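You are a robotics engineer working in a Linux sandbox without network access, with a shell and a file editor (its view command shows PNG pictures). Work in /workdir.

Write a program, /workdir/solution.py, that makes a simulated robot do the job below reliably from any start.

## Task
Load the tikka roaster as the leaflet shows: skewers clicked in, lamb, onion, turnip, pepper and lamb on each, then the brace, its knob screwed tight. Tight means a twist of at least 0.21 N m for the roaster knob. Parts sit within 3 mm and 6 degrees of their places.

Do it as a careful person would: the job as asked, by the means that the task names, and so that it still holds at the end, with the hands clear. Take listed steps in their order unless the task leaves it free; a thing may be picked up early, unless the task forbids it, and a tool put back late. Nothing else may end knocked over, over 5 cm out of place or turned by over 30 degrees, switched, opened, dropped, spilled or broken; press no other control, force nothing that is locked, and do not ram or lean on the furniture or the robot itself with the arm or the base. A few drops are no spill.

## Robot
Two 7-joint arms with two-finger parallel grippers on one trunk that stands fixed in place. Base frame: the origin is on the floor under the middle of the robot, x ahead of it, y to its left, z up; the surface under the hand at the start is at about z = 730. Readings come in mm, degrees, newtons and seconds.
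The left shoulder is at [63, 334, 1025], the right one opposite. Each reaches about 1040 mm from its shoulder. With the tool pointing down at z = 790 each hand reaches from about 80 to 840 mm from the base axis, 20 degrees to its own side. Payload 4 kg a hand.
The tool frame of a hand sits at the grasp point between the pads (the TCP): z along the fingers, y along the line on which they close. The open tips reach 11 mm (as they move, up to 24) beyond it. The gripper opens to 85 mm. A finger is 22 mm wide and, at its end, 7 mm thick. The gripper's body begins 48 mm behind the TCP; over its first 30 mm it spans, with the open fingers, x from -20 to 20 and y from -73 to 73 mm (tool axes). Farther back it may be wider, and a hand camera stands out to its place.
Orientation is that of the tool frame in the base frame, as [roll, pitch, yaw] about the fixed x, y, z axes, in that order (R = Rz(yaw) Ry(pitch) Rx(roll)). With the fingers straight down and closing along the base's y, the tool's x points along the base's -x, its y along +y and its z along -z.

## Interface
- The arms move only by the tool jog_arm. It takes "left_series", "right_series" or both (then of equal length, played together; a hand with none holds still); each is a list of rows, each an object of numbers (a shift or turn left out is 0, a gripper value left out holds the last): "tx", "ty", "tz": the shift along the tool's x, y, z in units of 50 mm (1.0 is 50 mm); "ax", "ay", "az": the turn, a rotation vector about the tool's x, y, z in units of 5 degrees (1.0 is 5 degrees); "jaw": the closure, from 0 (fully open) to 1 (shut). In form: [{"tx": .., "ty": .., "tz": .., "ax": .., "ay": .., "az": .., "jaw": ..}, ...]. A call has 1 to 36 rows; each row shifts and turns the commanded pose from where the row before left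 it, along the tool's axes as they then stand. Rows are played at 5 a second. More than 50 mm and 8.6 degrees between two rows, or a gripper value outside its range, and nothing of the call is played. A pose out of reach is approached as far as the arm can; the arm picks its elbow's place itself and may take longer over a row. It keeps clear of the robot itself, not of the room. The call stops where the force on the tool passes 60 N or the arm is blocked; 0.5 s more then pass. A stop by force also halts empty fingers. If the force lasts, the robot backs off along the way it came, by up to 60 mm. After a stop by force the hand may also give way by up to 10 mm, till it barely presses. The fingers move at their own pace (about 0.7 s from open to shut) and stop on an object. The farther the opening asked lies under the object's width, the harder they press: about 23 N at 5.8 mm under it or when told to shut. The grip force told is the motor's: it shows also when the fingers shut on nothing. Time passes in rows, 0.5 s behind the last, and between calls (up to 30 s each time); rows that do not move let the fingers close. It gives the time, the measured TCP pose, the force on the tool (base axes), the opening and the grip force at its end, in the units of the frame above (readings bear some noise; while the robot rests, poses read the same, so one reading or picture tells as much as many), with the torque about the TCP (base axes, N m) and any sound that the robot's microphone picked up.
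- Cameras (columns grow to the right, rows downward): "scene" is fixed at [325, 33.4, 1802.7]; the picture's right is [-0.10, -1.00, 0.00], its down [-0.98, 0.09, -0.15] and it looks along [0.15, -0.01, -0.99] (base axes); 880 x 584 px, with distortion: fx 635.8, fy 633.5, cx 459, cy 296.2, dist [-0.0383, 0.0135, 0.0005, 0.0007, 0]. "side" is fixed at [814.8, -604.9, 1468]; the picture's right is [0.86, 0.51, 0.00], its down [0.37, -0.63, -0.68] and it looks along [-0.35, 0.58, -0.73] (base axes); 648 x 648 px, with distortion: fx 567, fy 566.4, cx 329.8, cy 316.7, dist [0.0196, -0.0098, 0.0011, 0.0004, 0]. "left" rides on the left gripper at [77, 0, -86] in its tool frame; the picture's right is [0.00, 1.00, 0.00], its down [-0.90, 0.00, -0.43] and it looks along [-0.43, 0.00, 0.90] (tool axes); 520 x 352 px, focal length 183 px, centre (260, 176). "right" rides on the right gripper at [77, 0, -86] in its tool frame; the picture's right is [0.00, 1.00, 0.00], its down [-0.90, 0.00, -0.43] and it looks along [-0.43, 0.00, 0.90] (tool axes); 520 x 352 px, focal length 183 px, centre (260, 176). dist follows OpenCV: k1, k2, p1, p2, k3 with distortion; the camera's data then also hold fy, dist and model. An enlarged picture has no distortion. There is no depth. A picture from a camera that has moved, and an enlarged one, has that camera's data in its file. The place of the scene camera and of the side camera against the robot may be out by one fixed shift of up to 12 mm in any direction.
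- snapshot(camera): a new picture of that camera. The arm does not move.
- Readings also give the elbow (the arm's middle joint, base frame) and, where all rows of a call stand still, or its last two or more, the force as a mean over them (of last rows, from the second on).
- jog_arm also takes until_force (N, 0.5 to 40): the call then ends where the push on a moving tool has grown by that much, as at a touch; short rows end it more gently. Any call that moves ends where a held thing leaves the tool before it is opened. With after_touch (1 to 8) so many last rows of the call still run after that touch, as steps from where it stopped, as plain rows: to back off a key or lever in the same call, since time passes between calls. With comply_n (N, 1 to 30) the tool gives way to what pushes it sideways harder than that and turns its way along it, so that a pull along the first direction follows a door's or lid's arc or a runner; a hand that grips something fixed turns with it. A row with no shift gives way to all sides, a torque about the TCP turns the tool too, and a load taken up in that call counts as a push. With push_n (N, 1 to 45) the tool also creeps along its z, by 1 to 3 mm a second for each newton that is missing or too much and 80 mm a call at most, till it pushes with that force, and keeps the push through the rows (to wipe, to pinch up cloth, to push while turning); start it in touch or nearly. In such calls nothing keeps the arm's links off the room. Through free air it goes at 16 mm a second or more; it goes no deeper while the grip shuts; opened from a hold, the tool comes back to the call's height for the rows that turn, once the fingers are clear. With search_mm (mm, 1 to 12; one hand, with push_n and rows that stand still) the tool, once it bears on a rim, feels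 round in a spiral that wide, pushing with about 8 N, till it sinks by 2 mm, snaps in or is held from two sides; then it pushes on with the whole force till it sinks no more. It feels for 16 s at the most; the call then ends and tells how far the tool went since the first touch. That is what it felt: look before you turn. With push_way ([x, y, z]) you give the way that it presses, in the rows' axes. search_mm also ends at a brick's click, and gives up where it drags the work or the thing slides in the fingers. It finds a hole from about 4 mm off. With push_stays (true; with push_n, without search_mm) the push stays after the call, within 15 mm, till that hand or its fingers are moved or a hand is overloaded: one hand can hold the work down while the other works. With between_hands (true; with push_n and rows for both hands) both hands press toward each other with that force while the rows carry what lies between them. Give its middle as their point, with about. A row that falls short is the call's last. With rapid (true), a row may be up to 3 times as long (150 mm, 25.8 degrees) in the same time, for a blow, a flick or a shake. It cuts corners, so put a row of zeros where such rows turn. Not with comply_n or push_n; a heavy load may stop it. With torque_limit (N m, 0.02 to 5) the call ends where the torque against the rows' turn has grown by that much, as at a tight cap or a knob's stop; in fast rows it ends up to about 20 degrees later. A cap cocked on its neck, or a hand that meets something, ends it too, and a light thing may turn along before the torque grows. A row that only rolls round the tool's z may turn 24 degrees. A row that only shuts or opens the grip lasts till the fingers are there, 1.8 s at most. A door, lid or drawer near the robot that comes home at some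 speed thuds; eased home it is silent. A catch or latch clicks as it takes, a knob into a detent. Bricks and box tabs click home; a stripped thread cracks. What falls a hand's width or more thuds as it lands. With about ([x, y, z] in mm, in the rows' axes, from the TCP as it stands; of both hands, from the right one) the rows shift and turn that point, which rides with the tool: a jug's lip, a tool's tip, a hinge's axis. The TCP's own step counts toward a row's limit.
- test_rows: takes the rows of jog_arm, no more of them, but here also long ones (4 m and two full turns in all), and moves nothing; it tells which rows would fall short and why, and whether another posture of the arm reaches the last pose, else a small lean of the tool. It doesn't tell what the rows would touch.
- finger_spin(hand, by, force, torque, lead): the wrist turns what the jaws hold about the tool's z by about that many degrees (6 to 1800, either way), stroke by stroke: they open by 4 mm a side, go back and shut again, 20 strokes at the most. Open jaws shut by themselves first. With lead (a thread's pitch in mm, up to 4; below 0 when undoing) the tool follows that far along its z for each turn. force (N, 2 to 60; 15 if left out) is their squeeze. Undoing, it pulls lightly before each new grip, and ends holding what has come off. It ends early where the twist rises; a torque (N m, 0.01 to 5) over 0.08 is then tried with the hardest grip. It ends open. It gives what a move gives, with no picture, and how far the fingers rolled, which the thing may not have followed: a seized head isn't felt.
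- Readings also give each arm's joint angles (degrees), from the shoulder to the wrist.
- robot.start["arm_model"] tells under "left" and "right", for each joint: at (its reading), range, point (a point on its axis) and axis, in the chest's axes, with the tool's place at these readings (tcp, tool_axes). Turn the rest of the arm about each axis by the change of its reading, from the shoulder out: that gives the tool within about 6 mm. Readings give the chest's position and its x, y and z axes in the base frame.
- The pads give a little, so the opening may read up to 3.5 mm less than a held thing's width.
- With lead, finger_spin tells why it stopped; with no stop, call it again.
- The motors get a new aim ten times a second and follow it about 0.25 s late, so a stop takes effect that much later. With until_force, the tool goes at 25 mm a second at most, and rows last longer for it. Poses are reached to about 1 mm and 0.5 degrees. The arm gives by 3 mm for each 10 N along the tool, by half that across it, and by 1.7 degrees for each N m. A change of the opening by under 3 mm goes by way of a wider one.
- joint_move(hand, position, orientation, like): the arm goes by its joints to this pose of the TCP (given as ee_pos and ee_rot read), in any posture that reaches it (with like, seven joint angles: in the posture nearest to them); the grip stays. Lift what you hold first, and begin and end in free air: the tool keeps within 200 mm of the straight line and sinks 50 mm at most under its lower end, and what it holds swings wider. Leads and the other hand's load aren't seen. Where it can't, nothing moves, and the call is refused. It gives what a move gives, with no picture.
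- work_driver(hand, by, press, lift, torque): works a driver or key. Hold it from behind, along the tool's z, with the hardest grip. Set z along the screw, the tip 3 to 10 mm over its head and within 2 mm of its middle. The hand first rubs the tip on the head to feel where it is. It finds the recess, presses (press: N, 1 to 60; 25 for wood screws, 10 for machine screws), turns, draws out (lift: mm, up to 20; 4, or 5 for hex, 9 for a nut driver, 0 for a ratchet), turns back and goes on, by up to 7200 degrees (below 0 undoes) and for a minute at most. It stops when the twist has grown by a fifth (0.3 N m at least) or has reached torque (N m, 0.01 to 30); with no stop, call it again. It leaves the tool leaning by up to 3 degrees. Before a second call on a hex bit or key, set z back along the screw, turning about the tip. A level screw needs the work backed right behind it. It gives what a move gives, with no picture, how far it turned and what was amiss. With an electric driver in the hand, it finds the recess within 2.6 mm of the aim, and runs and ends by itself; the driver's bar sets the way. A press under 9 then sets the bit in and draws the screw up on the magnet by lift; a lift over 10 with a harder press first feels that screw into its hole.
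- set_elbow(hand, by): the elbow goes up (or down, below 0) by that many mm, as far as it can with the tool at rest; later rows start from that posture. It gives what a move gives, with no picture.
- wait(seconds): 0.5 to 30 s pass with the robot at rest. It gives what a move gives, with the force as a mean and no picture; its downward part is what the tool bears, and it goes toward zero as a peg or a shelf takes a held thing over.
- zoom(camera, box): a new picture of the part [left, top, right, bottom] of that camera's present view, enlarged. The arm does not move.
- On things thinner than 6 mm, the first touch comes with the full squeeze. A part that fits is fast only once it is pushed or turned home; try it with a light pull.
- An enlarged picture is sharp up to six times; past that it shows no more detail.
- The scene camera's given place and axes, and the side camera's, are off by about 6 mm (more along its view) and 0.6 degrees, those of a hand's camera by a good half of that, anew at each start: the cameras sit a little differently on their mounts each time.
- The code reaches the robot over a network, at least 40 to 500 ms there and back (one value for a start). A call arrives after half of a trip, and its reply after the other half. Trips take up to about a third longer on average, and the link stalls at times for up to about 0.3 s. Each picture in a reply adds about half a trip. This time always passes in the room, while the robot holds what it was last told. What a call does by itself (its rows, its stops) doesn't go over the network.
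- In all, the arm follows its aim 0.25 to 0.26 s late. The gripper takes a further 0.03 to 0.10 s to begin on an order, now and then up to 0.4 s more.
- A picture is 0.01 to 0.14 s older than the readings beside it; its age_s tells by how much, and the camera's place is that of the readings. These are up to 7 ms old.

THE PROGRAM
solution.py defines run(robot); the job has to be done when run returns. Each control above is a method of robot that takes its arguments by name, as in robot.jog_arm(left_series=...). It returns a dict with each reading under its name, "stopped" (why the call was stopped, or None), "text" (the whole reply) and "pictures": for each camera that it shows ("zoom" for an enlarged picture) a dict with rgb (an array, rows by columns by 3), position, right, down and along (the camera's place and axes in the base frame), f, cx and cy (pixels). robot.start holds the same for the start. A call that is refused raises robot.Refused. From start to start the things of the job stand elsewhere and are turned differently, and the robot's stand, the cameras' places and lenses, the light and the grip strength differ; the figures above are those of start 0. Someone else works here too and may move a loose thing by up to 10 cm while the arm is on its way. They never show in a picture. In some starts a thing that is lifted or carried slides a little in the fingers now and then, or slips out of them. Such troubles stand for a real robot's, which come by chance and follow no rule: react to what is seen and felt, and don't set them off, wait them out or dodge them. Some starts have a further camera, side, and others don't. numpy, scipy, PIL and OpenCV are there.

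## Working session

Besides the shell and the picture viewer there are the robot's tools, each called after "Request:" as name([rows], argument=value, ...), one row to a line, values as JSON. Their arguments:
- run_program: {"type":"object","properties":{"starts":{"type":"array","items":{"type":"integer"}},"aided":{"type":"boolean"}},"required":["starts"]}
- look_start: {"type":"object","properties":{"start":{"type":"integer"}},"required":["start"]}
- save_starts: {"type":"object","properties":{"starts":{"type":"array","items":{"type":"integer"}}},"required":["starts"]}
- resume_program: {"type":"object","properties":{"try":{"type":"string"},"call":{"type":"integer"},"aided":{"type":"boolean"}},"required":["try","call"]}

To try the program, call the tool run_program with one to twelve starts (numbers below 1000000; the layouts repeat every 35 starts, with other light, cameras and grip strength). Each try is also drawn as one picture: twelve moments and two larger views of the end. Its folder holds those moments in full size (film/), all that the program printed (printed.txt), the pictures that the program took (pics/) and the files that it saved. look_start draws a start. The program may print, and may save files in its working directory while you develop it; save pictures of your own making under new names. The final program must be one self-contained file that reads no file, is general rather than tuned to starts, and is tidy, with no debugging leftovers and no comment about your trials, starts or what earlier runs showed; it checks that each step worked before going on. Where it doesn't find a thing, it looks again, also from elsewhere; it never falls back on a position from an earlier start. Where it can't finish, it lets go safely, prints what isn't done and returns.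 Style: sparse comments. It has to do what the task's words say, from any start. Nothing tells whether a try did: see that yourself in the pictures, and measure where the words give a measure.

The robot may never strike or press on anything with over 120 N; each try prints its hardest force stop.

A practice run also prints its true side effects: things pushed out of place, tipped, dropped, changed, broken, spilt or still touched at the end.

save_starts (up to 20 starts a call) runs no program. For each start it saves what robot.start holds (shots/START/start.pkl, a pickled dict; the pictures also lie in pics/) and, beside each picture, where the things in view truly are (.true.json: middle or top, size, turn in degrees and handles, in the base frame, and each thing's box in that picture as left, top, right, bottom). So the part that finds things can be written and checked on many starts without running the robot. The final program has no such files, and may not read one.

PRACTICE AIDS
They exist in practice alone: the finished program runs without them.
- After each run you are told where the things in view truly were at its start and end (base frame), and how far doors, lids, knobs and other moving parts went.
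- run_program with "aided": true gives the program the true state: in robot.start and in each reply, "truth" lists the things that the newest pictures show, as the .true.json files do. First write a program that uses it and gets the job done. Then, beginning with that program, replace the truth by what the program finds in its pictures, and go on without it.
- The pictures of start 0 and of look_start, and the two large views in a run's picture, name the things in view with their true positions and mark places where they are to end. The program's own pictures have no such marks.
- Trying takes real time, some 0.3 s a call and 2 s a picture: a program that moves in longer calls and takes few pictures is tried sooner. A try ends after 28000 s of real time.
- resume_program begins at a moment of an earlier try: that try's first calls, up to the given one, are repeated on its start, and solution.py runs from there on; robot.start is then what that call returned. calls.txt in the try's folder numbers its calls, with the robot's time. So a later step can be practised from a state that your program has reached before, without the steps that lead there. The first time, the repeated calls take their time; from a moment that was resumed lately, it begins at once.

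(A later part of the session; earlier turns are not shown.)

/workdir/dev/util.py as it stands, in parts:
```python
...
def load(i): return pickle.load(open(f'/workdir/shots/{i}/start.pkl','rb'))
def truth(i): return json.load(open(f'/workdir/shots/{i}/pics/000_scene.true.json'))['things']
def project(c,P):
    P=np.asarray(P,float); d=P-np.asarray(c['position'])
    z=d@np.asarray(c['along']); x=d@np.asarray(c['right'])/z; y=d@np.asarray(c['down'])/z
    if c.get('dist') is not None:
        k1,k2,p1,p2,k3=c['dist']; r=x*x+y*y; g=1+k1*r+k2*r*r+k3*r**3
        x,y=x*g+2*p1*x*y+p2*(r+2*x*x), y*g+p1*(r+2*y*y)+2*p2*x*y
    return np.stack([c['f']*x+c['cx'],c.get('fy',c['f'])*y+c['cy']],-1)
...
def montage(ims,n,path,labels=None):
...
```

```bash
cd /workdir/dev; cat > k0.py <<'E'
from util import *
from scipy.spatial.transform import Rotation as Rot
np.set_printoptions(suppress=True,precision=3,linewidth=150)
for i in (3,0,31):
  s=load(i)
  for h in ('left','right'):
    m=s['arm_model'][h]; P=np.array(m['point']); A=np.array(m['axis']); T=np.array(m['tcp']); R=np.array(m['tool_axes']).T
    for k in range(6,-1,-1):
        Q=Rot.from_rotvec(-A[k]*m['at'][k],degrees=True).as_matrix()
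        P[k+1:]=(P[k+1:]-P[k])@Q.T+P[k]; A[k+1:]=A[k+1:]@Q.T; T=Q@(T-P[k])+P[k]; R=Q@R
    if i==3: print(h); print(np.c_[P,A]); print(T); print(R)
    print(i,h,s['chest position'],s['chest axes'][0],s[h+'_ee_pos'],m['tcp'],s[h+'_joint angles'],m['at'],s[h+'_elbow'])
E
python3 k0.py
```

```text
left
[[  60.     330.    -128.4      0.       0.      -1.   ]
 [  60.04   335.401    0.       0.       1.       0.   ]
 [  59.998  341.708  210.422   -0.      -0.       1.   ]
 [  59.891  335.388  420.764    0.       1.       0.   ]
 [  59.871  329.01   629.205   -0.      -0.       1.   ]
 [  59.936  328.835  735.202    0.       1.       0.   ]
 [  59.927  328.609  902.602    0.      -0.       1.   ]]
[  59.935  328.607 1044.702]
[[-1. -0.  0.]
 [ 0. -1. -0.]
 [ 0. -0.  1.]]
3 left [-0.0, -0.0, 1024.8] [1.0, 0.0, 0.0] [425.7, 173.6, 1063.3] [425.8, 173.5, 38.4] [-1.5, 15.0, -32.0, 88.4, 8.0, 78.9, 148.8] [-1.48, 14.96, -31.99, 88.4, 8.01, 78.94, 148.82] [164.1, 340.0, 1432.8]
right
[[  60.    -330.    -128.4      0.       0.       1.   ]
 [  59.964 -335.393    0.      -0.       1.       0.   ]
 [  60.001 -341.78   210.409    0.       0.      -1.   ]
 [  59.985 -335.42   420.766    0.       1.      -0.   ]
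 [  59.976 -329.023  629.177    0.      -0.      -1.   ]
 [  59.884 -328.801  735.16    -0.       1.      -0.   ]
 [  59.932 -328.675  902.661    0.      -0.      -1.   ]]
[  59.878 -328.727 1044.661]
[[-1.  0. -0.]
 [-0. -1.  0.]
 [-0.  0.  1.]]
3 right [-0.0, -0.0, 1024.8] [1.0, 0.0, 0.0] [510.2, -187.0, 1036.5] [510.2, -186.9, 11.6] [-10.3, 30.0, -46.8, 77.9, 21.6, 81.2, 144.2] [-10.3, 30.0, -46.78, 77.87, 21.63, 81.2, 144.17] [261.7, -374.1, 1394.6]
0 left [-0.1, 0.1, 1024.7] [1.0, 0.0004, 0.0] [526.0, 323.7, 1004.0] [526.1, 323.4, -20.9] [38.4, 32.6, 62.7, 86.2, -29.2, 79.0, -153.9] [38.43, 32.58, 62.67, 86.17, -29.17, 78.99, -153.9] [244.4, 192.2, 1376.8]
0 right [-0.1, 0.1, 1024.7] [1.0, 0.0004, 0.0] [517.4, -166.2, 1010.1] [517.3, -166.3, -14.7] [-4.8, 31.5, -41.2, 78.7, 20.6, 77.4, 143.3] [-4.8, 31.45, -41.24, 78.73, 20.65, 77.4, 143.33] [274.6, -355.8, 1386.8]
31 left [-0.2, -0.0, 1024.8] [1.0, 0.0004, 0.0] [485.7, 404.2, 1080.2] [485.7, 403.9, 55.6] [32.5, 24.6, 66.1, 82.0, -22.4, 87.7, -147.6] [32.51, 24.6, 66.08, 81.96, -22.4, 87.67, -147.6] [216.2, 236.7, 1405.3]
31 right [-0.2, -0.0, 1024.8] [1.0, 0.0004, 0.0] [523.8, -144.5, 1015.1] [523.8, -144.7, -9.8] [-0.1, 32.4, -38.1, 75.1, 19.7, 79.0, 142.7] [-0.1, 32.37, -38.11, 75.14, 19.66, 79.02, 142.7] [282.3, -331.0, 1380.4]
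```

```bash
cd /workdir/dev; python3 -c "
from util import *
ims=[]
for i in (3,9,14,20,26,31):
    s=load(i); ims.append(s['pictures']['left' if i%2 else 'right']['rgb'])
montage(ims,3,'../v/a.jpg')
"
```

```text
(no output)
```

View /workdir/v/a.jpg

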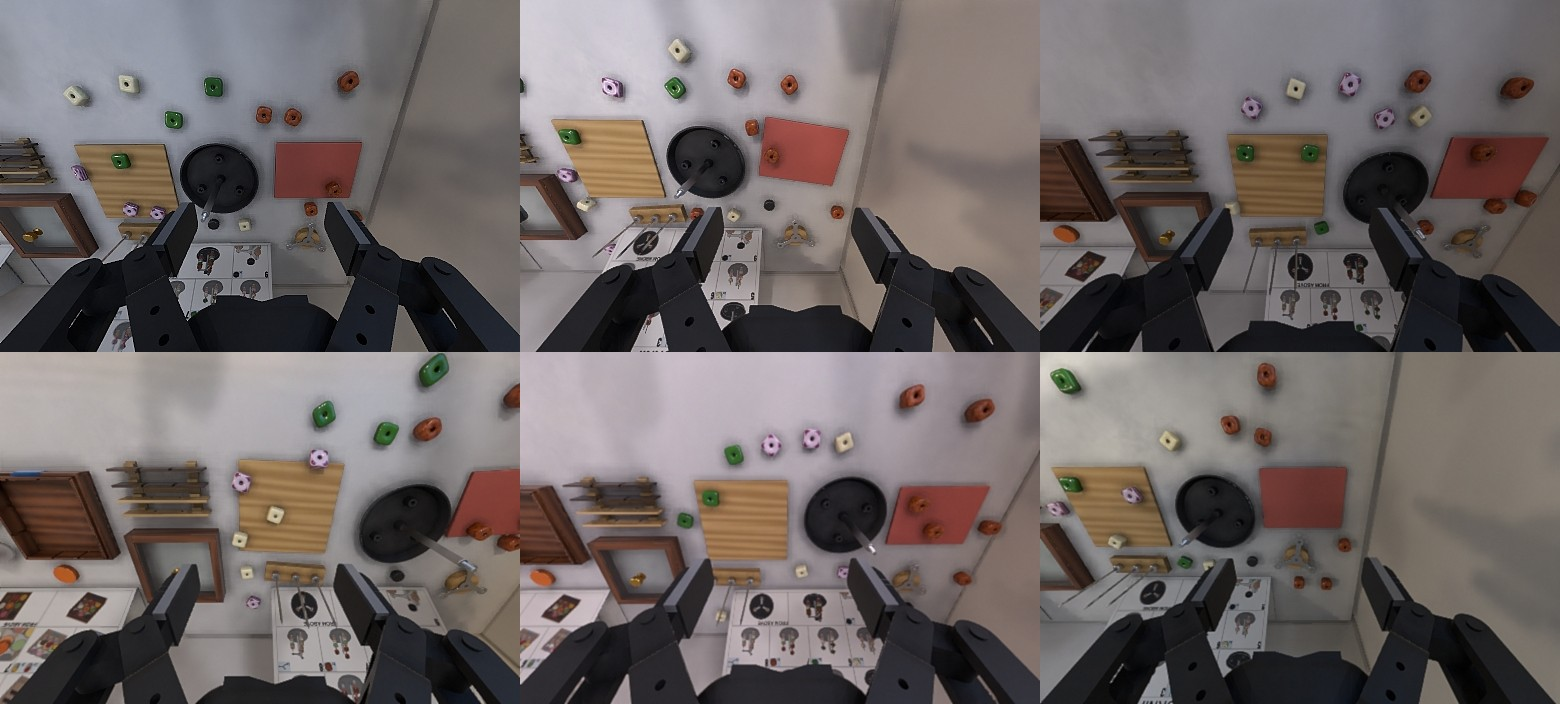

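```bash
cd /workdir/dev; cat > k1.py <<'E'
from util import *
from scipy.spatial.transform import Rotation as Rot
np.set_printoptions(suppress=True,precision=2,linewidth=170)
for i in range(0,35,2):
  s=load(i); o=[i]
  for h in ('left','right'):
    c=s['pictures'][h]; p=np.array(s[h+'_ee_pos']); R=Rot.from_euler('xyz',s[h+'_ee_rot'],degrees=True).as_matrix()
    C=R.T@np.array([c['right'],c['down'],c['along']]).T
    o+=[c['rgb'].shape[:2],c['f'],c['cx'],c['cy'],c.get('dist'),R.T@(c['position']-p),Rot.from_matrix(C).as_euler('xyz',degrees=True)]
  print(*o, s['pictures']['scene']['rgb'].shape)
print(c.keys())
E
python3 k1.py
```

```text
0 (352, 520) 183.2 260.0 176.0 None [ 76.7   0.3 -86.7] [-25.51  -0.02  89.93] (352, 520) 183.2 260.0 176.0 None [ 76.1  -0.5 -86.3] [-25.49  -0.02  89.94] (584, 880, 3)
2 (352, 520) 183.2 260.0 176.0 None [ 76.5   0.4 -87.1] [-25.44  -0.02  89.98] (352, 520) 183.2 260.0 176.0 None [ 76.6  -0.7 -86.5] [-25.42  -0.    90.01] (584, 880, 3)
4 (352, 520) 183.2 260.0 176.0 None [ 76.8    0.73 -86.5 ] [-25.49  -0.07  90.09] (352, 520) 183.2 260.0 176.0 None [ 76.35  -0.1  -86.33] [-25.47  -0.06  90.03] (584, 880, 3)
6 (352, 520) 183.2 260.0 176.0 None [ 76.8   0.2 -86.6] [-25.51  -0.01  89.99] (352, 520) 183.2 260.0 176.0 None [ 76.4   -0.27 -86.  ] [-25.5   -0.02  90.06] (584, 880, 3)
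8 (352, 520) 183.2 260.0 176.0 None [ 77.1    0.43 -86.5 ] [-25.49   0.02  90.05] (352, 520) 183.2 260.0 176.0 None [ 76.2   0.1 -86.1] [-25.48   0.04  89.94] (584, 880, 3)
10 (352, 520) 183.2 260.0 176.0 None [ 76.7   0.2 -86.4] [-25.44   0.06  89.96] (352, 520) 183.2 260.0 176.0 None [ 76.3  -0.3 -86.2] [-25.42   0.08  89.97] (584, 880, 3)
12 (352, 520) 183.2 260.0 176.0 None [ 77.2    0.23 -86.9 ] [-25.54   0.    90.05] (352, 520) 183.2 260.0 176.0 None [ 76.6    0.73 -86.1 ] [-25.57   0.01  89.98] (584, 880, 3)
14 (352, 520) 183.2 260.0 176.0 None [ 77.   -0.5 -86.9] [-25.45  -0.13  89.93] (352, 520) 183.2 260.0 176.0 None [ 77.4  -0.1 -86.4] [-25.4   -0.14  89.94] (584, 880, 3)
16 (352, 520) 183.2 260.0 176.0 None [ 77.4   0.1 -86.7] [-25.47   0.04  90.02] (352, 520) 183.2 260.0 176.0 None [ 76.55   0.55 -86.13] [-25.51   0.08  90.08] (584, 880, 3)
18 (352, 520) 183.2 260.0 176.0 None [ 77.2   0.5 -86.6] [-25.56  -0.05  89.86] (352, 520) 183.2 260.0 176.0 None [ 76.2   0.4 -86.2] [-25.55  -0.05  89.85] (584, 880, 3)
20 (352, 520) 183.2 260.0 176.0 None [ 76.7   -0.27 -86.8 ] [-25.52  -0.12  90.  ] (352, 520) 183.2 260.0 176.0 None [ 77.35  -0.3  -86.44] [-25.48  -0.1   89.96] (584, 880, 3)
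22 (352, 520) 183.2 260.0 176.0 None [ 77.3   -0.27 -86.6 ] [-25.51  -0.06  90.03] (352, 520) 183.2 260.0 176.0 None [ 77.15  -0.   -86.43] [-25.46   0.02  89.95] (584, 880, 3)
24 (352, 520) 183.2 260.0 176.0 None [ 77.2  -0.1 -86.5] [-25.52   0.01  89.98] (352, 520) 183.2 260.0 176.0 None [ 76.7   0.5 -86.6] [-25.52   0.04  90.  ] (584, 880, 3)
26 (352, 520) 183.2 260.0 176.0 None [ 77.3   0.  -86.7] [-25.5    0.02  90.03] (352, 520) 183.2 260.0 176.0 None [ 76.8   0.5 -86.3] [-25.48   0.03  90.05] (584, 880, 3)
28 (352, 520) 183.2 260.0 176.0 None [ 77.4  -0.5 -87. ] [-25.5    0.01  89.91] (352, 520) 183.2 260.0 176.0 None [ 77.6   0.2 -86.5] [-25.52   0.03  89.88] (584, 880, 3)
30 (352, 520) 183.2 260.0 176.0 None [ 76.7  -0.5 -86.9] [-25.56   0.07  90.01] (352, 520) 183.2 260.0 176.0 None [ 77.55   0.05 -86.24] [-25.53   0.03  90.06] (584, 880, 3)
32 (352, 520) 183.2 260.0 176.0 None [ 77.   -0.6 -87. ] [-25.52   0.03  90.  ] (352, 520) 183.2 260.0 176.0 None [ 77.8   0.2 -86.7] [-25.51   0.06  89.99] (584, 880, 3)
34 (352, 520) 183.2 260.0 176.0 None [ 76.15  -0.2  -86.73] [-25.37   0.    90.09] (352, 520) 183.2 260.0 176.0 None [ 77.   -0.8 -86.4] [-25.41  -0.03  90.08] (584, 880, 3)
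dict_keys(['position', 'right', 'down', 'along', 'f', 'cx', 'cy', 'age_s', 'rgb'])
```

```bash
cd /workdir/dev; cat > c0.py <<'E'
from util import *
ims=[]
rng=np.random.default_rng(0)
rows={k:[] for k in ('lamb','onion','turnip','pepper')}
for i in range(35):
  s=load(i)
  for h in ('left','right'):
    c=s['pictures'][h]
    for t in truth(i):
      if 'piece' not in t['name']: continue
      u=project(c,t['centre']); 
      if 20<u[0]<500 and 20<u[1]<190: rows[t['name'].split()[1]].append(cv2.resize(cv2.getRectSubPix(c['rgb'],(36,36),(u[0],u[1])),(72,72),interpolation=cv2.INTER_CUBIC))
for k,v in rows.items():
    ims+=[v[j] for j in np.linspace(0,len(v)-1,66).astype(int)]
montage(ims,22,'../v/a.jpg')
E
python3 c0.py
```

```text
(no output)
```

View /workdir/v/a.jpg

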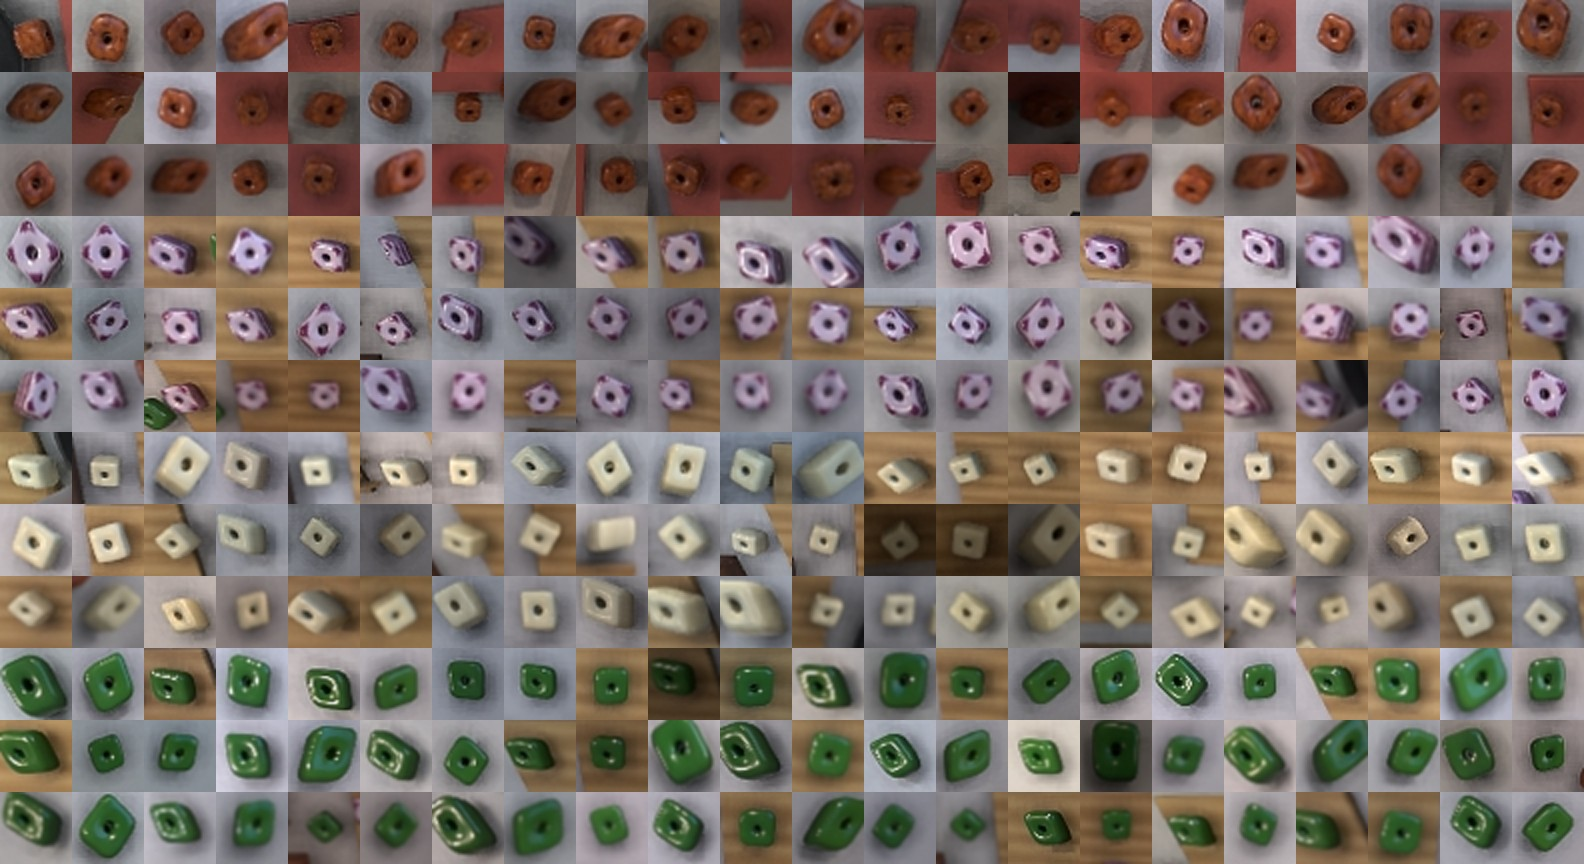

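```bash
mkdir -p /workdir/src; cd /workdir/src; df -h /workdir | tail -1; du -sh ../runs
cat > a_core.py <<'E'
import cv2
import numpy as np
from scipy.optimize import least_squares
from scipy.spatial.transform import Rotation

UP = np.array([0.0, 0.0, 1.0])
norm = np.linalg.norm


def unit(v):
    return v / (norm(v, axis=-1, keepdims=True) + 1e-12)


def spin(axis, degrees):
    """Rotation matrices about a coordinate axis (0, 1 or 2)."""
    a = np.radians(degrees)
    i, j = (axis + 1) % 3, (axis + 2) % 3
    R = np.zeros(np.shape(a) + (3, 3))
    R[..., axis, axis] = 1
    R[..., i, i] = R[..., j, j] = np.cos(a)
    R[..., j, i] = np.sin(a)
    R[..., i, j] = -np.sin(a)
    return R


def rotation(vector):
    return Rotation.from_rotvec(vector, degrees=True).as_matrix()


def frame(p=(0, 0, 0), R=np.eye(3)):
    T = np.zeros(np.broadcast_shapes(np.shape(p)[:-1], np.shape(R)[:-2]) + (4, 4))
    T[..., :3, :3], T[..., :3, 3], T[..., 3, 3] = R, p, 1
    return T


def shifted(T, shift):
    return frame(T[..., :3, 3] + shift, T[..., :3, :3])


def apply(T, P):
    return P @ np.swapaxes(T[..., :3, :3], -1, -2) + T[..., None, :3, 3]


def down(heading, tilt):
    """Tool pointing down, camera toward heading, then tilted so that it points that way."""
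    return spin(2, heading) @ spin(0, 180) @ spin(1, tilt)


def zyz(R):
    return np.degrees([np.arctan2(R[..., 1, 2], R[..., 0, 2]), np.arccos(np.clip(R[..., 2, 2], -1, 1)),
                       np.arctan2(R[..., 2, 1], -R[..., 2, 0])])


def over(value, limit):
    return np.maximum(value - limit, 0)


class Kinematics:
    UPPER, FORE, HAND = 420.8, 314.4, 309.5
    SWIVELS = np.arange(-60, 61, 10.0)

    def __init__(self, side, chest):
        self.side = side
        self.shoulder = np.array(chest) + [60, 330 * side, 0]
        self.signs = np.array([-side, 1, side, 1, side, 1, side])

    def forward(self, q):
        a = np.moveaxis(q * self.signs, -1, 0)
        upper = spin(2, a[0]) @ spin(1, a[1]) @ spin(2, a[2])
        fore = upper @ spin(1, a[3])
        R = fore @ spin(2, a[4]) @ spin(1, a[5]) @ spin(2, a[6] + 180)
        elbow = self.shoulder + self.UPPER * upper[..., 2]
        wrist = elbow + self.FORE * fore[..., 2]
        return elbow, wrist, frame(wrist + self.HAND * R[..., 2], R)

    def postures(self, T):
        """Joint angles for each elbow swivel and both wrist folds: (..., postures, 7)."""
        w = T[..., None, :3, 3] - self.HAND * T[..., None, :3, 2] - self.shoulder
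        d, a, b = norm(w, axis=-1), self.UPPER, self.FORE
        bend = np.degrees(np.arccos(np.clip((d * d - a * a - b * b) / (2 * a * b), -1, 1)))
        lift = np.degrees(np.arccos(np.clip((d * d + a * a - b * b) / (2 * a * d), -1, 1)))
        aim = spin(2, np.degrees(np.arctan2(w[..., 1], w[..., 0]))) @ spin(1, np.degrees(np.arccos(w[..., 2] / d)))
        upper = aim @ spin(2, self.SWIVELS) @ spin(1, -lift)
        wrist = np.swapaxes(upper @ spin(1, bend), -1, -2) @ T[..., None, :3, :3] @ spin(2, 180)
        q = np.stack(np.broadcast_arrays(*zyz(upper), bend, *zyz(wrist)), -1)
        folded = q * [1, 1, 1, 1, 1, -1, 1] + [0, 0, 0, 0, 180, 0, 180]
        return (np.concatenate([q, folded], -2) * self.signs + 180) % 360 - 180

    def strain(self, q):
        """About 0 for an easy posture, over 1 near a joint limit or a singularity."""
        a = np.abs(np.moveaxis(q, -1, 0))
        terms = [over(a[4], 135) / 28, over(a[6], 140) / 24, over(55, a[3]) / 30, over(a[3], 128) / 12,
                 over(32, a[5]) / 18, over(a[5], 95) / 15, over(22, a[1]) / 14, a[2] / 200]
        return sum(t * t for t in terms)
E
cat > x_collect.py <<'E'

import pickle, time
LOG=[]
class B:
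    def __init__(s,robot): s.r=robot; s.st=dict(robot.start); s.k={h:Kinematics(d,s.st['chest position']) for h,d in (('left',1),('right',-1))}; s.shots=[]; s.n=0
    def call(s,name,**k):
        t=time.time(); r=getattr(s.r,name)(**k); s.st.update({a:b for a,b in r.items() if a!='pictures'}); s.n+=1
        LOG.append((name,k,{a:b for a,b in r.items() if a!='pictures'},time.time()-t)); return r
    def T(s,h): return frame(s.st[h+'_ee_pos'],Rotation.from_euler('xyz',s.st[h+'_ee_rot'],degrees=True).as_matrix())
    def rate(s,h,Ts):
        k=s.k[h]; q=k.postures(np.array(Ts)); e,w,_=k.forward(q)
        c=k.strain(q)+(over(e[...,1],340)/40)**2+(over(170,e[...,1]*k.side)/80)**2
        c=c.max(0)+(over(np.ptp(q,axis=0).max(-1),60)/30)**2
        return q,c
    def travel(s,h,Ts):
        k=s.k[h]; q,c=s.rate(h,Ts); q0=np.array(s.st[h+'_joint angles']); q=q[0]
        path=q0+np.linspace(0,1,15)[:,None,None]*(q-q0); e,w,T=k.forward(path); P=T[...,:3,3]
        sink=np.minimum(P[0,:,2],P[-1,:,2])-P[...,2].min(0); dev=norm(P-(P[0]+np.linspace(0,1,15)[:,None,None]*(P[-1]-P[0])),axis=-1).max(0)
        c=c+abs(q-q0).max(-1)/400+(over(sink,20)/20)**2+(over(dev,100)/50)**2+(over(P[...,1].max(0),max(330,P[0,0,1],P[-1,0,1])+10)/20)**2
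        j=c.argmin(); t0=s.st['t']
        try: r=s.call('joint_move',hand=h,position=Ts[0][:3,3].tolist(),orientation=Rotation.from_matrix(Ts[0][:3,:3]).as_euler('xyz',degrees=True).tolist(),like=q[j].tolist())
        except s.r.Refused as x: print('REFUSED',h,Ts[0][:3,3].round(),c[j].round(2),sink[j].round(),dev[j].round(),q0,q[j].round(),x); return False
        q1=np.array(r[h+'_joint angles'])
        print('JM',h,'c %.2f sink %.0f dev %.0f dt %.2f dq %.0f len %.0f err %.1f'%(c[j],sink[j],dev[j],r['t']-t0,abs(q1-q0).max(),norm(np.diff(P[:,j],axis=0),axis=1).sum(),abs(q1-q[j]).max()),(q1-q0).round(),r['stopped'],flush=True); return True
    def move(s,h,T,jaw=None):
        A=s.T(h); rv=Rotation.from_matrix(A[:3,:3].T@T[:3,:3]).as_rotvec(degrees=True); d=T[:3,3]-A[:3,3]
        n=int(max(norm(d)/35,norm(rv)/7))+1; rows=[]
        for i in range(n): rows.append(dict(zip(('tx','ty','tz','ax','ay','az'),np.r_[(A[:3,:3]@rotation(rv*i/n)).T@d/n/50,rv/n/5].tolist())))
        if jaw is not None: rows[0]['jaw']=jaw
        r=s.call('jog_arm',**{h+'_series':rows+[{}]*4})
        e=norm(s.T(h)[:3,3]-T[:3,3])
        if e>3 or r['stopped']: print('JOG',h,e.round(1),r['stopped'],r[h+'_joint angles'],r['text'][:200])
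    def shot(s,h,tag,P=None,r=None,box=None):
        T=s.T(h) if h!='scene' else None
        if P is not None:
            C=T@frame([76.8,0,-86.5],spin(2,90)@spin(0,-25.5)); x=(np.array(P)-C[:3,3])@C[:3,:3]; u=x[:2]/x[2]*183.2+[260,176]; b=np.clip(r*183.2*norm(x)/x[2]**2,29.4,176)*np.array([520/352,1]); u=np.clip(u,b,[520,352]-b); box=np.r_[u-b,u+b].round().astype(int).tolist()
        o=s.call('zoom',camera=h,box=box) if box else s.call('snapshot',camera=h)
        c=dict(o['pictures']['zoom' if box else h]); c['rgb']=cv2.imencode('.png',c['rgb'])[1]; c.update(T=T,hand=h,tag=tag,w=s.st.get(h+'_grip_width'),truth=o.get('truth'),box=box); s.shots.append(c); return o
def run(robot):
    b=B(robot); t0=time.time(); rng=np.random.default_rng(int(abs(b.st['left_ee_pos'][0]*10)))
    for h in ('left','right','scene'): b.shot(h,'start')
    park={'left':frame([350,320,1010],down(0,0)),'right':frame([350,-380,1010],down(0,0))}
    known={}
    def tr():
        return [t for t in b.shot('scene','scene')['truth']]
    b.travel('right',[park['right']])
    for h,y in (('left',270),('right',-130)):
        for x,tl in ((370,0),(570,25)):
            b.travel(h,[frame([x,y,1010],down(0,tl))]); b.call('wait',seconds=.5); b.shot(h,'survey')
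            b.shot(h,'tile',box=[0,0,312,211]); b.shot(h,'tile',box=[208,0,520,211])
        b.travel(h,[park[h]])
    th=tr(); b.shot('scene','scenezoom',box=[220,146,660,438])
    for h in ('left','right'):
        base=np.array([t for t in tr() if 'base' in t['name']][0]['centre']); base[2]=760; k=b.k[h]
        d=base-k.shoulder; az0=np.degrees(np.arctan2(d[1],d[0]))
        for da,tl,back in ((-70,0,60),(70,0,60),(0,35,150),(0,10,90)) if h=='left' else ((-45,30,100),(45,30,100),(0,50,190),(0,25,110)):
            R=down(az0+da,tl); T=frame(base+[0,0,200]-spin(2,az0+da)[:,0]*back,R)
            if b.rate(h,[T])[1].min()>2: print('skip',h,da); continue
            if b.travel(h,[T]): b.call('wait',seconds=.5); b.shot(h,'calwide'); b.shot(h,'cal',base+[0,0,30],125)
        b.travel(h,[park[h]])
        P=[t for t in tr() if 'piece' in t['name'] and (t['centre'][1]>130)==(h=='left')]
        P.sort(key=lambda t:-(t['tilt']>5)-.3*(t['centre'][2]>t['size'][2]/2+735)-rng.random()*.6)
        for t in P[:4]:
            c=np.array(t['centre']); C=[]
            for az in range(-180,180,15):
                for tl in (15,30):
                    R=down(az,tl); hi=frame(c-R[:,2]*240/np.cos(np.radians(tl)),R); lo=frame(c-R[:,2]*75,R); mid=frame(c-R[:,2]*170+R[:,0]*-50,R)
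                    pts=np.concatenate([apply(T,np.array([[99,0,-80],[0,73,-70],[0,-73,-70],[-55,0,-90],[0,0,20],[0,0,-160],[77,50,-150],[77,-50,-150],[0,0,-300]])) for T in (hi,mid,lo)])
                    if pts[:,1].max()>max(c[1]+25,400) or norm(pts[:,:2]-base[:2],axis=1).min()<45 or pts[:,0].max()>max(c[0]+45,750): continue
                    if c[0]>740 and c[1]>0 and pts[pts[:,0]>740,1].min(initial=999)<min(c[1]-50,260): continue
                    if c[0]>620 and c[1]<50 and c[1]>-260: lo=frame(c-R[:,2]*200,R); mid=frame(c-R[:,2]*220+R[:,0]*-50,R)
                    C.append((b.rate(h,[hi,mid,lo])[1].min()+rng.random()*.3,[hi,mid,lo]))
            if not C: continue
            cost,Ts=min(C,key=lambda x:x[0])
            if cost>1.5 or not b.travel(h,Ts): print('skip piece',c,cost); continue
            for i,T in enumerate(Ts):
                b.move(h,T,jaw=.4); b.shot(h,'piece %d %s'%(i,t['name'].split()[1]),c,40); b.shots[-1]['thing']=t
                if i!=1: b.shot(h,'piecewide')
            b.move(h,Ts[0])
        b.travel(h,[park[h]])
    pickle.dump((b.shots,LOG),open('data.pkl','wb')); print('real',time.time()-t0,'sim',b.st['t'],'calls',b.n,t0); print('\n'*3000)
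E
cat a_core.py x_collect.py > ../solution.py; cd ..; python3 - <<'E'
import sys; sys.path[:0]=['src','dev']
from a_core import *
from util import load
s=load(3)
for h,d in (('left',1),('right',-1)):
    k=Kinematics(d,s['chest position']); q=np.array(s[h+'_joint angles']); e,w,T=k.forward(q); print(e.round(),s[h+'_elbow'],T.round(2),s[h+'_ee_pos'])
    Q=k.postures(T); print(abs(k.forward(Q)[2]-T).max(), Q[abs(Q-q).max(1).argmin()].round(),q)
print(spin(2,90)@spin(0,-25.5))
E
```

```text
/dev/vda        252G  1.7G   80G   2% /
92M	../runs
[ 169.  333. 1431.] [164.1, 340.0, 1432.8] [[-1.00000e+00 -0.00000e+00 -0.00000e+00  4.32790e+02]
 [-0.00000e+00  1.00000e+00 -0.00000e+00  1.73000e+02]
 [ 0.00000e+00 -0.00000e+00 -1.00000e+00  1.06126e+03]
 [ 0.00000e+00  0.00000e+00  0.00000e+00  1.00000e+00]] [425.7, 173.6, 1063.3]
2.8421709430404007e-13 [ -1.  15. -31.  88.   8.  79. 149.] [ -1.5  15.  -32.   88.4   8.   78.9 148.8]
[ 267. -368. 1389.] [261.7, -374.1, 1394.6] [[-1.00000e+00 -0.00000e+00 -0.00000e+00  5.18630e+02]
 [-0.00000e+00  1.00000e+00  0.00000e+00 -1.85450e+02]
 [ 0.00000e+00  0.00000e+00 -1.00000e+00  1.03158e+03]
 [ 0.00000e+00  0.00000e+00  0.00000e+00  1.00000e+00]] [510.2, -187.0, 1036.5]
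2.8421709430404007e-13 [-13.  32. -53.  78.  25.  82. 141.] [-10.3  30.  -46.8  77.9  21.6  81.2 144.2]
[[ 6.12323400e-17 -9.02585284e-01 -4.30511097e-01]
 [ 1.00000000e+00  5.52674090e-17  2.63612018e-17]
 [ 0.00000000e+00 -4.30511097e-01  9.02585284e-01]]
```

Request:
run_program(starts=[35,40,57,44], aided=true)

```text
start 35: the program ran to its end; ended at 273 s after 138 calls; force stops 0; side effects: none; picture: runs/013_start35/film.png
truly, at the start (base frame, mm): roaster base middle [570.0, 80.0, 815.0], turned -90.0 degrees; pierced lamb piece middle [551.0, 186.0, 746.0], turned -168.0 degrees; pierced lamb piece middle [481.0, 407.0, 752.0], turned -137.0 degrees; pierced lamb piece middle [555.0, 320.0, 752.0], turned -94.0 degrees; pierced onion piece middle [425.0, -210.0, 738.0], turned -45.0 degrees; pierced onion piece middle [311.0, -163.0, 738.0], turned -173.0 degrees; pierced onion piece middle [387.0, 199.0, 738.0], turned 138.0 degrees; pierced turnip piece middle [637.0, -295.0, 740.0], turned 175.0 degrees; pierced turnip piece middle [370.0, -48.0, 740.0], turned -120.0 degrees; pierced turnip piece middle [595.0, -52.0, 749.0], turned 170.0 degrees; pierced pepper piece middle [375.0, 70.0, 737.0], turned -163.0 degrees; pierced pepper piece middle [762.0, -281.0, 737.0], turned -62.0 degrees; pierced pepper piece middle [394.0, -135.0, 737.0], turned -63.0 degrees; pierced lamb piece middle [425.0, 317.0, 743.0], turned 166.0 degrees; pierced lamb piece middle [715.0, 120.0, 743.0], turned 99.0 degrees; pierced lamb piece middle [898.0, 296.0, 743.0], turned -24.0 degrees
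truly, at the end (base frame, mm): roaster base middle [570.0, 80.0, 815.0], turned -90.0 degrees; pierced lamb piece middle [551.0, 186.0, 746.0], turned -168.0 degrees; pierced lamb piece middle [481.0, 407.0, 752.0], turned -137.0 degrees; pierced lamb piece middle [555.0, 320.0, 752.0], turned -94.0 degrees; pierced onion piece middle [425.0, -210.0, 738.0], turned -45.0 degrees; pierced onion piece middle [311.0, -163.0, 738.0], turned -173.0 degrees; pierced onion piece middle [387.0, 199.0, 738.0], turned 138.0 degrees; pierced turnip piece middle [637.0, -295.0, 740.0], turned 175.0 degrees; pierced turnip piece middle [370.0, -48.0, 740.0], turned -120.0 degrees; pierced turnip piece middle [595.0, -52.0, 749.0], turned 170.0 degrees; pierced pepper piece middle [375.0, 70.0, 737.0], turned -163.0 degrees; pierced pepper piece middle [762.0, -281.0, 737.0], turned -62.0 degrees; pierced pepper piece middle [394.0, -135.0, 737.0], turned -63.0 degrees; pierced lamb piece middle [425.0, 317.0, 743.0], turned 166.0 degrees; pierced lamb piece middle [715.0, 120.0, 743.0], turned 99.0 degrees; pierced lamb piece middle [898.0, 296.0, 743.0], turned -24.0 degrees

start 40: the program ran to its end; ended at 326 s after 148 calls; force stops 0; side effects: none; picture: runs/013_start40/film.png
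truly, at the start (base frame, mm): roaster base middle [570.0, 80.0, 815.0], turned -90.0 degrees; pierced lamb piece middle [458.0, 420.0, 747.0], turned -24.0 degrees; pierced lamb piece middle [367.0, 301.0, 743.0], turned 89.0 degrees; pierced lamb piece middle [349.0, 96.0, 743.0], turned -120.0 degrees; pierced onion piece middle [538.0, -235.0, 747.0], turned -78.0 degrees; pierced onion piece middle [582.0, -102.0, 747.0], turned -66.0 degrees; pierced onion piece middle [661.0, -235.0, 747.0], turned -160.0 degrees; pierced turnip piece middle [707.0, -45.0, 740.0], turned 92.0 degrees; pierced turnip piece middle [698.0, 91.0, 740.0], turned -86.0 degrees; pierced turnip piece middle [691.0, -143.0, 745.0], turned -81.0 degrees; pierced pepper piece middle [404.0, -108.0, 737.0], turned -91.0 degrees; pierced pepper piece middle [759.0, -282.0, 737.0], turned 140.0 degrees; pierced pepper piece middle [497.0, -87.0, 746.0], turned -11.0 degrees; pierced lamb piece middle [580.0, 236.0, 752.0], turned -156.0 degrees; pierced lamb piece middle [379.0, -20.0, 743.0], turned -27.0 degrees; pierced lamb piece middle [432.0, 295.0, 743.0], turned 8.0 degrees
truly, at the end (base frame, mm): roaster base middle [570.0, 80.0, 815.0], turned -90.0 degrees; pierced lamb piece middle [458.0, 420.0, 747.0], turned -24.0 degrees; pierced lamb piece middle [367.0, 301.0, 743.0], turned 89.0 degrees; pierced lamb piece middle [349.0, 96.0, 743.0], turned -120.0 degrees; pierced onion piece middle [538.0, -235.0, 747.0], turned -78.0 degrees; pierced onion piece middle [582.0, -102.0, 747.0], turned -66.0 degrees; pierced onion piece middle [661.0, -235.0, 747.0], turned -160.0 degrees; pierced turnip piece middle [707.0, -45.0, 740.0], turned 92.0 degrees; pierced turnip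 piece middle [698.0, 91.0, 740.0], turned -86.0 degrees; pierced turnip piece middle [691.0, -143.0, 745.0], turned -81.0 degrees; pierced pepper piece middle [404.0, -108.0, 737.0], turned -91.0 degrees; pierced pepper piece middle [759.0, -282.0, 737.0], turned 140.0 degrees; pierced pepper piece middle [497.0, -87.0, 746.0], turned -11.0 degrees; pierced lamb piece middle [580.0, 236.0, 752.0], turned -156.0 degrees; pierced lamb piece middle [379.0, -20.0, 743.0], turned -27.0 degrees; pierced lamb piece middle [432.0, 295.0, 743.0], turned 8.0 degrees

start 57: the program ran to its end; ended at 277 s after 148 calls; force stops 0; side effects: none; picture: runs/013_start57/film.png
truly, at the start (base frame, mm): roaster base middle [570.0, 80.0, 815.0], turned -90.0 degrees; pierced lamb piece middle [401.0, 285.0, 743.0], turned -111.0 degrees; pierced lamb piece middle [371.0, 78.0, 743.0], turned -46.0 degrees; pierced lamb piece middle [812.0, 249.0, 743.0], turned -89.0 degrees; pierced onion piece middle [686.0, -281.0, 738.0], turned 134.0 degrees; pierced onion piece middle [535.0, -237.0, 747.0], turned -93.0 degrees; pierced onion piece middle [463.0, -46.0, 745.0], turned 165.0 degrees; pierced turnip piece middle [559.0, -296.0, 740.0], turned -77.0 degrees; pierced turnip piece middle [461.0, -302.0, 740.0], turned 2.0 degrees; pierced turnip piece middle [276.0, -200.0, 740.0], turned -131.0 degrees; pierced pepper piece middle [738.0, 47.0, 737.0], turned 24.0 degrees; pierced pepper piece middle [382.0, -123.0, 737.0], turned -36.0 degrees; pierced pepper piece middle [356.0, 13.0, 737.0], turned -20.0 degrees; pierced lamb piece middle [621.0, 196.0, 748.0], turned -45.0 degrees; pierced lamb piece middle [441.0, 429.0, 743.0], turned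 -94.0 degrees; pierced lamb piece middle [645.0, 325.0, 747.0], turned 63.0 degrees
truly, at the end (base frame, mm): roaster base middle [570.0, 80.0, 815.0], turned -90.0 degrees; pierced lamb piece middle [401.0, 285.0, 743.0], turned -111.0 degrees; pierced lamb piece middle [371.0, 78.0, 743.0], turned -46.0 degrees; pierced lamb piece middle [812.0, 249.0, 743.0], turned -89.0 degrees; pierced onion piece middle [686.0, -281.0, 738.0], turned 134.0 degrees; pierced onion piece middle [535.0, -237.0, 747.0], turned -93.0 degrees; pierced onion piece middle [463.0, -46.0, 745.0], turned 165.0 degrees; pierced turnip piece middle [559.0, -296.0, 740.0], turned -77.0 degrees; pierced turnip piece middle [461.0, -302.0, 740.0], turned 2.0 degrees; pierced turnip piece middle [276.0, -200.0, 740.0], turned -131.0 degrees; pierced pepper piece middle [738.0, 47.0, 737.0], turned 24.0 degrees; pierced pepper piece middle [382.0, -123.0, 737.0], turned -36.0 degrees; pierced pepper piece middle [356.0, 13.0, 737.0], turned -20.0 degrees; pierced lamb piece middle [621.0, 196.0, 748.0], turned -45.0 degrees; pierced lamb piece middle [441.0, 429.0, 743.0], turned -94.0 degrees; pierced lamb piece middle [645.0, 325.0, 747.0], turned 63.0 degrees

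start 44: the program ran to its end; ended at 245 s after 148 calls; force stops 0; side effects: none; picture: runs/013_start44/film.png
truly, at the start (base frame, mm): roaster base middle [565.0, 87.0, 815.0], turned 3.0 degrees; pierced lamb piece middle [721.0, 30.0, 743.0], turned -178.0 degrees; pierced lamb piece middle [537.0, 248.0, 752.0], turned -129.0 degrees; pierced lamb piece middle [711.0, 433.0, 743.0], turned 81.0 degrees; pierced onion piece middle [602.0, -289.0, 738.0], turned -102.0 degrees; pierced onion piece middle [867.0, -274.0, 738.0], turned 107.0 degrees; pierced onion piece middle [393.0, -90.0, 738.0], turned -108.0 degrees; pierced turnip piece middle [687.0, -270.0, 745.0], turned -108.0 degrees; pierced turnip piece middle [725.0, 135.0, 740.0], turned -130.0 degrees; pierced turnip piece middle [328.0, 70.0, 740.0], turned 129.0 degrees; pierced pepper piece middle [497.0, -223.0, 746.0], turned 176.0 degrees; pierced pepper piece middle [384.0, -301.0, 737.0], turned 61.0 degrees; pierced pepper piece middle [393.0, 45.0, 737.0], turned 33.0 degrees; pierced lamb piece middle [386.0, 287.0, 743.0], turned 37.0 degrees; pierced lamb piece middle [474.0, 205.0, 747.0], turned -12.0 degrees; pierced lamb piece middle [375.0, 178.0, 743.0], turned -29.0 degrees
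truly, at the end (base frame, mm): roaster base middle [565.0, 87.0, 815.0], turned 3.0 degrees; pierced lamb piece middle [721.0, 30.0, 743.0], turned -178.0 degrees; pierced lamb piece middle [537.0, 248.0, 752.0], turned -129.0 degrees; pierced lamb piece middle [711.0, 433.0, 743.0], turned 81.0 degrees; pierced onion piece middle [602.0, -289.0, 738.0], turned -102.0 degrees; pierced onion piece middle [867.0, -274.0, 738.0], turned 107.0 degrees; pierced onion piece middle [393.0, -90.0, 738.0], turned -108.0 degrees; pierced turnip piece middle [687.0, -270.0, 745.0], turned -108.0 degrees; pierced turnip piece middle [725.0, 135.0, 740.0], turned -130.0 degrees; pierced turnip piece middle [328.0, 70.0, 740.0], turned 129.0 degrees; pierced pepper piece middle [497.0, -223.0, 746.0], turned 176.0 degrees; pierced pepper piece middle [384.0, -301.0, 737.0], turned 61.0 degrees; pierced pepper piece middle [393.0, 45.0, 737.0], turned 33.0 degrees; pierced lamb piece middle [386.0, 287.0, 743.0], turned 37.0 degrees; pierced lamb piece middle [474.0, 205.0, 747.0], turned -12.0 degrees; pierced lamb piece middle [375.0, 178.0, 743.0], turned -29.0 degrees
```

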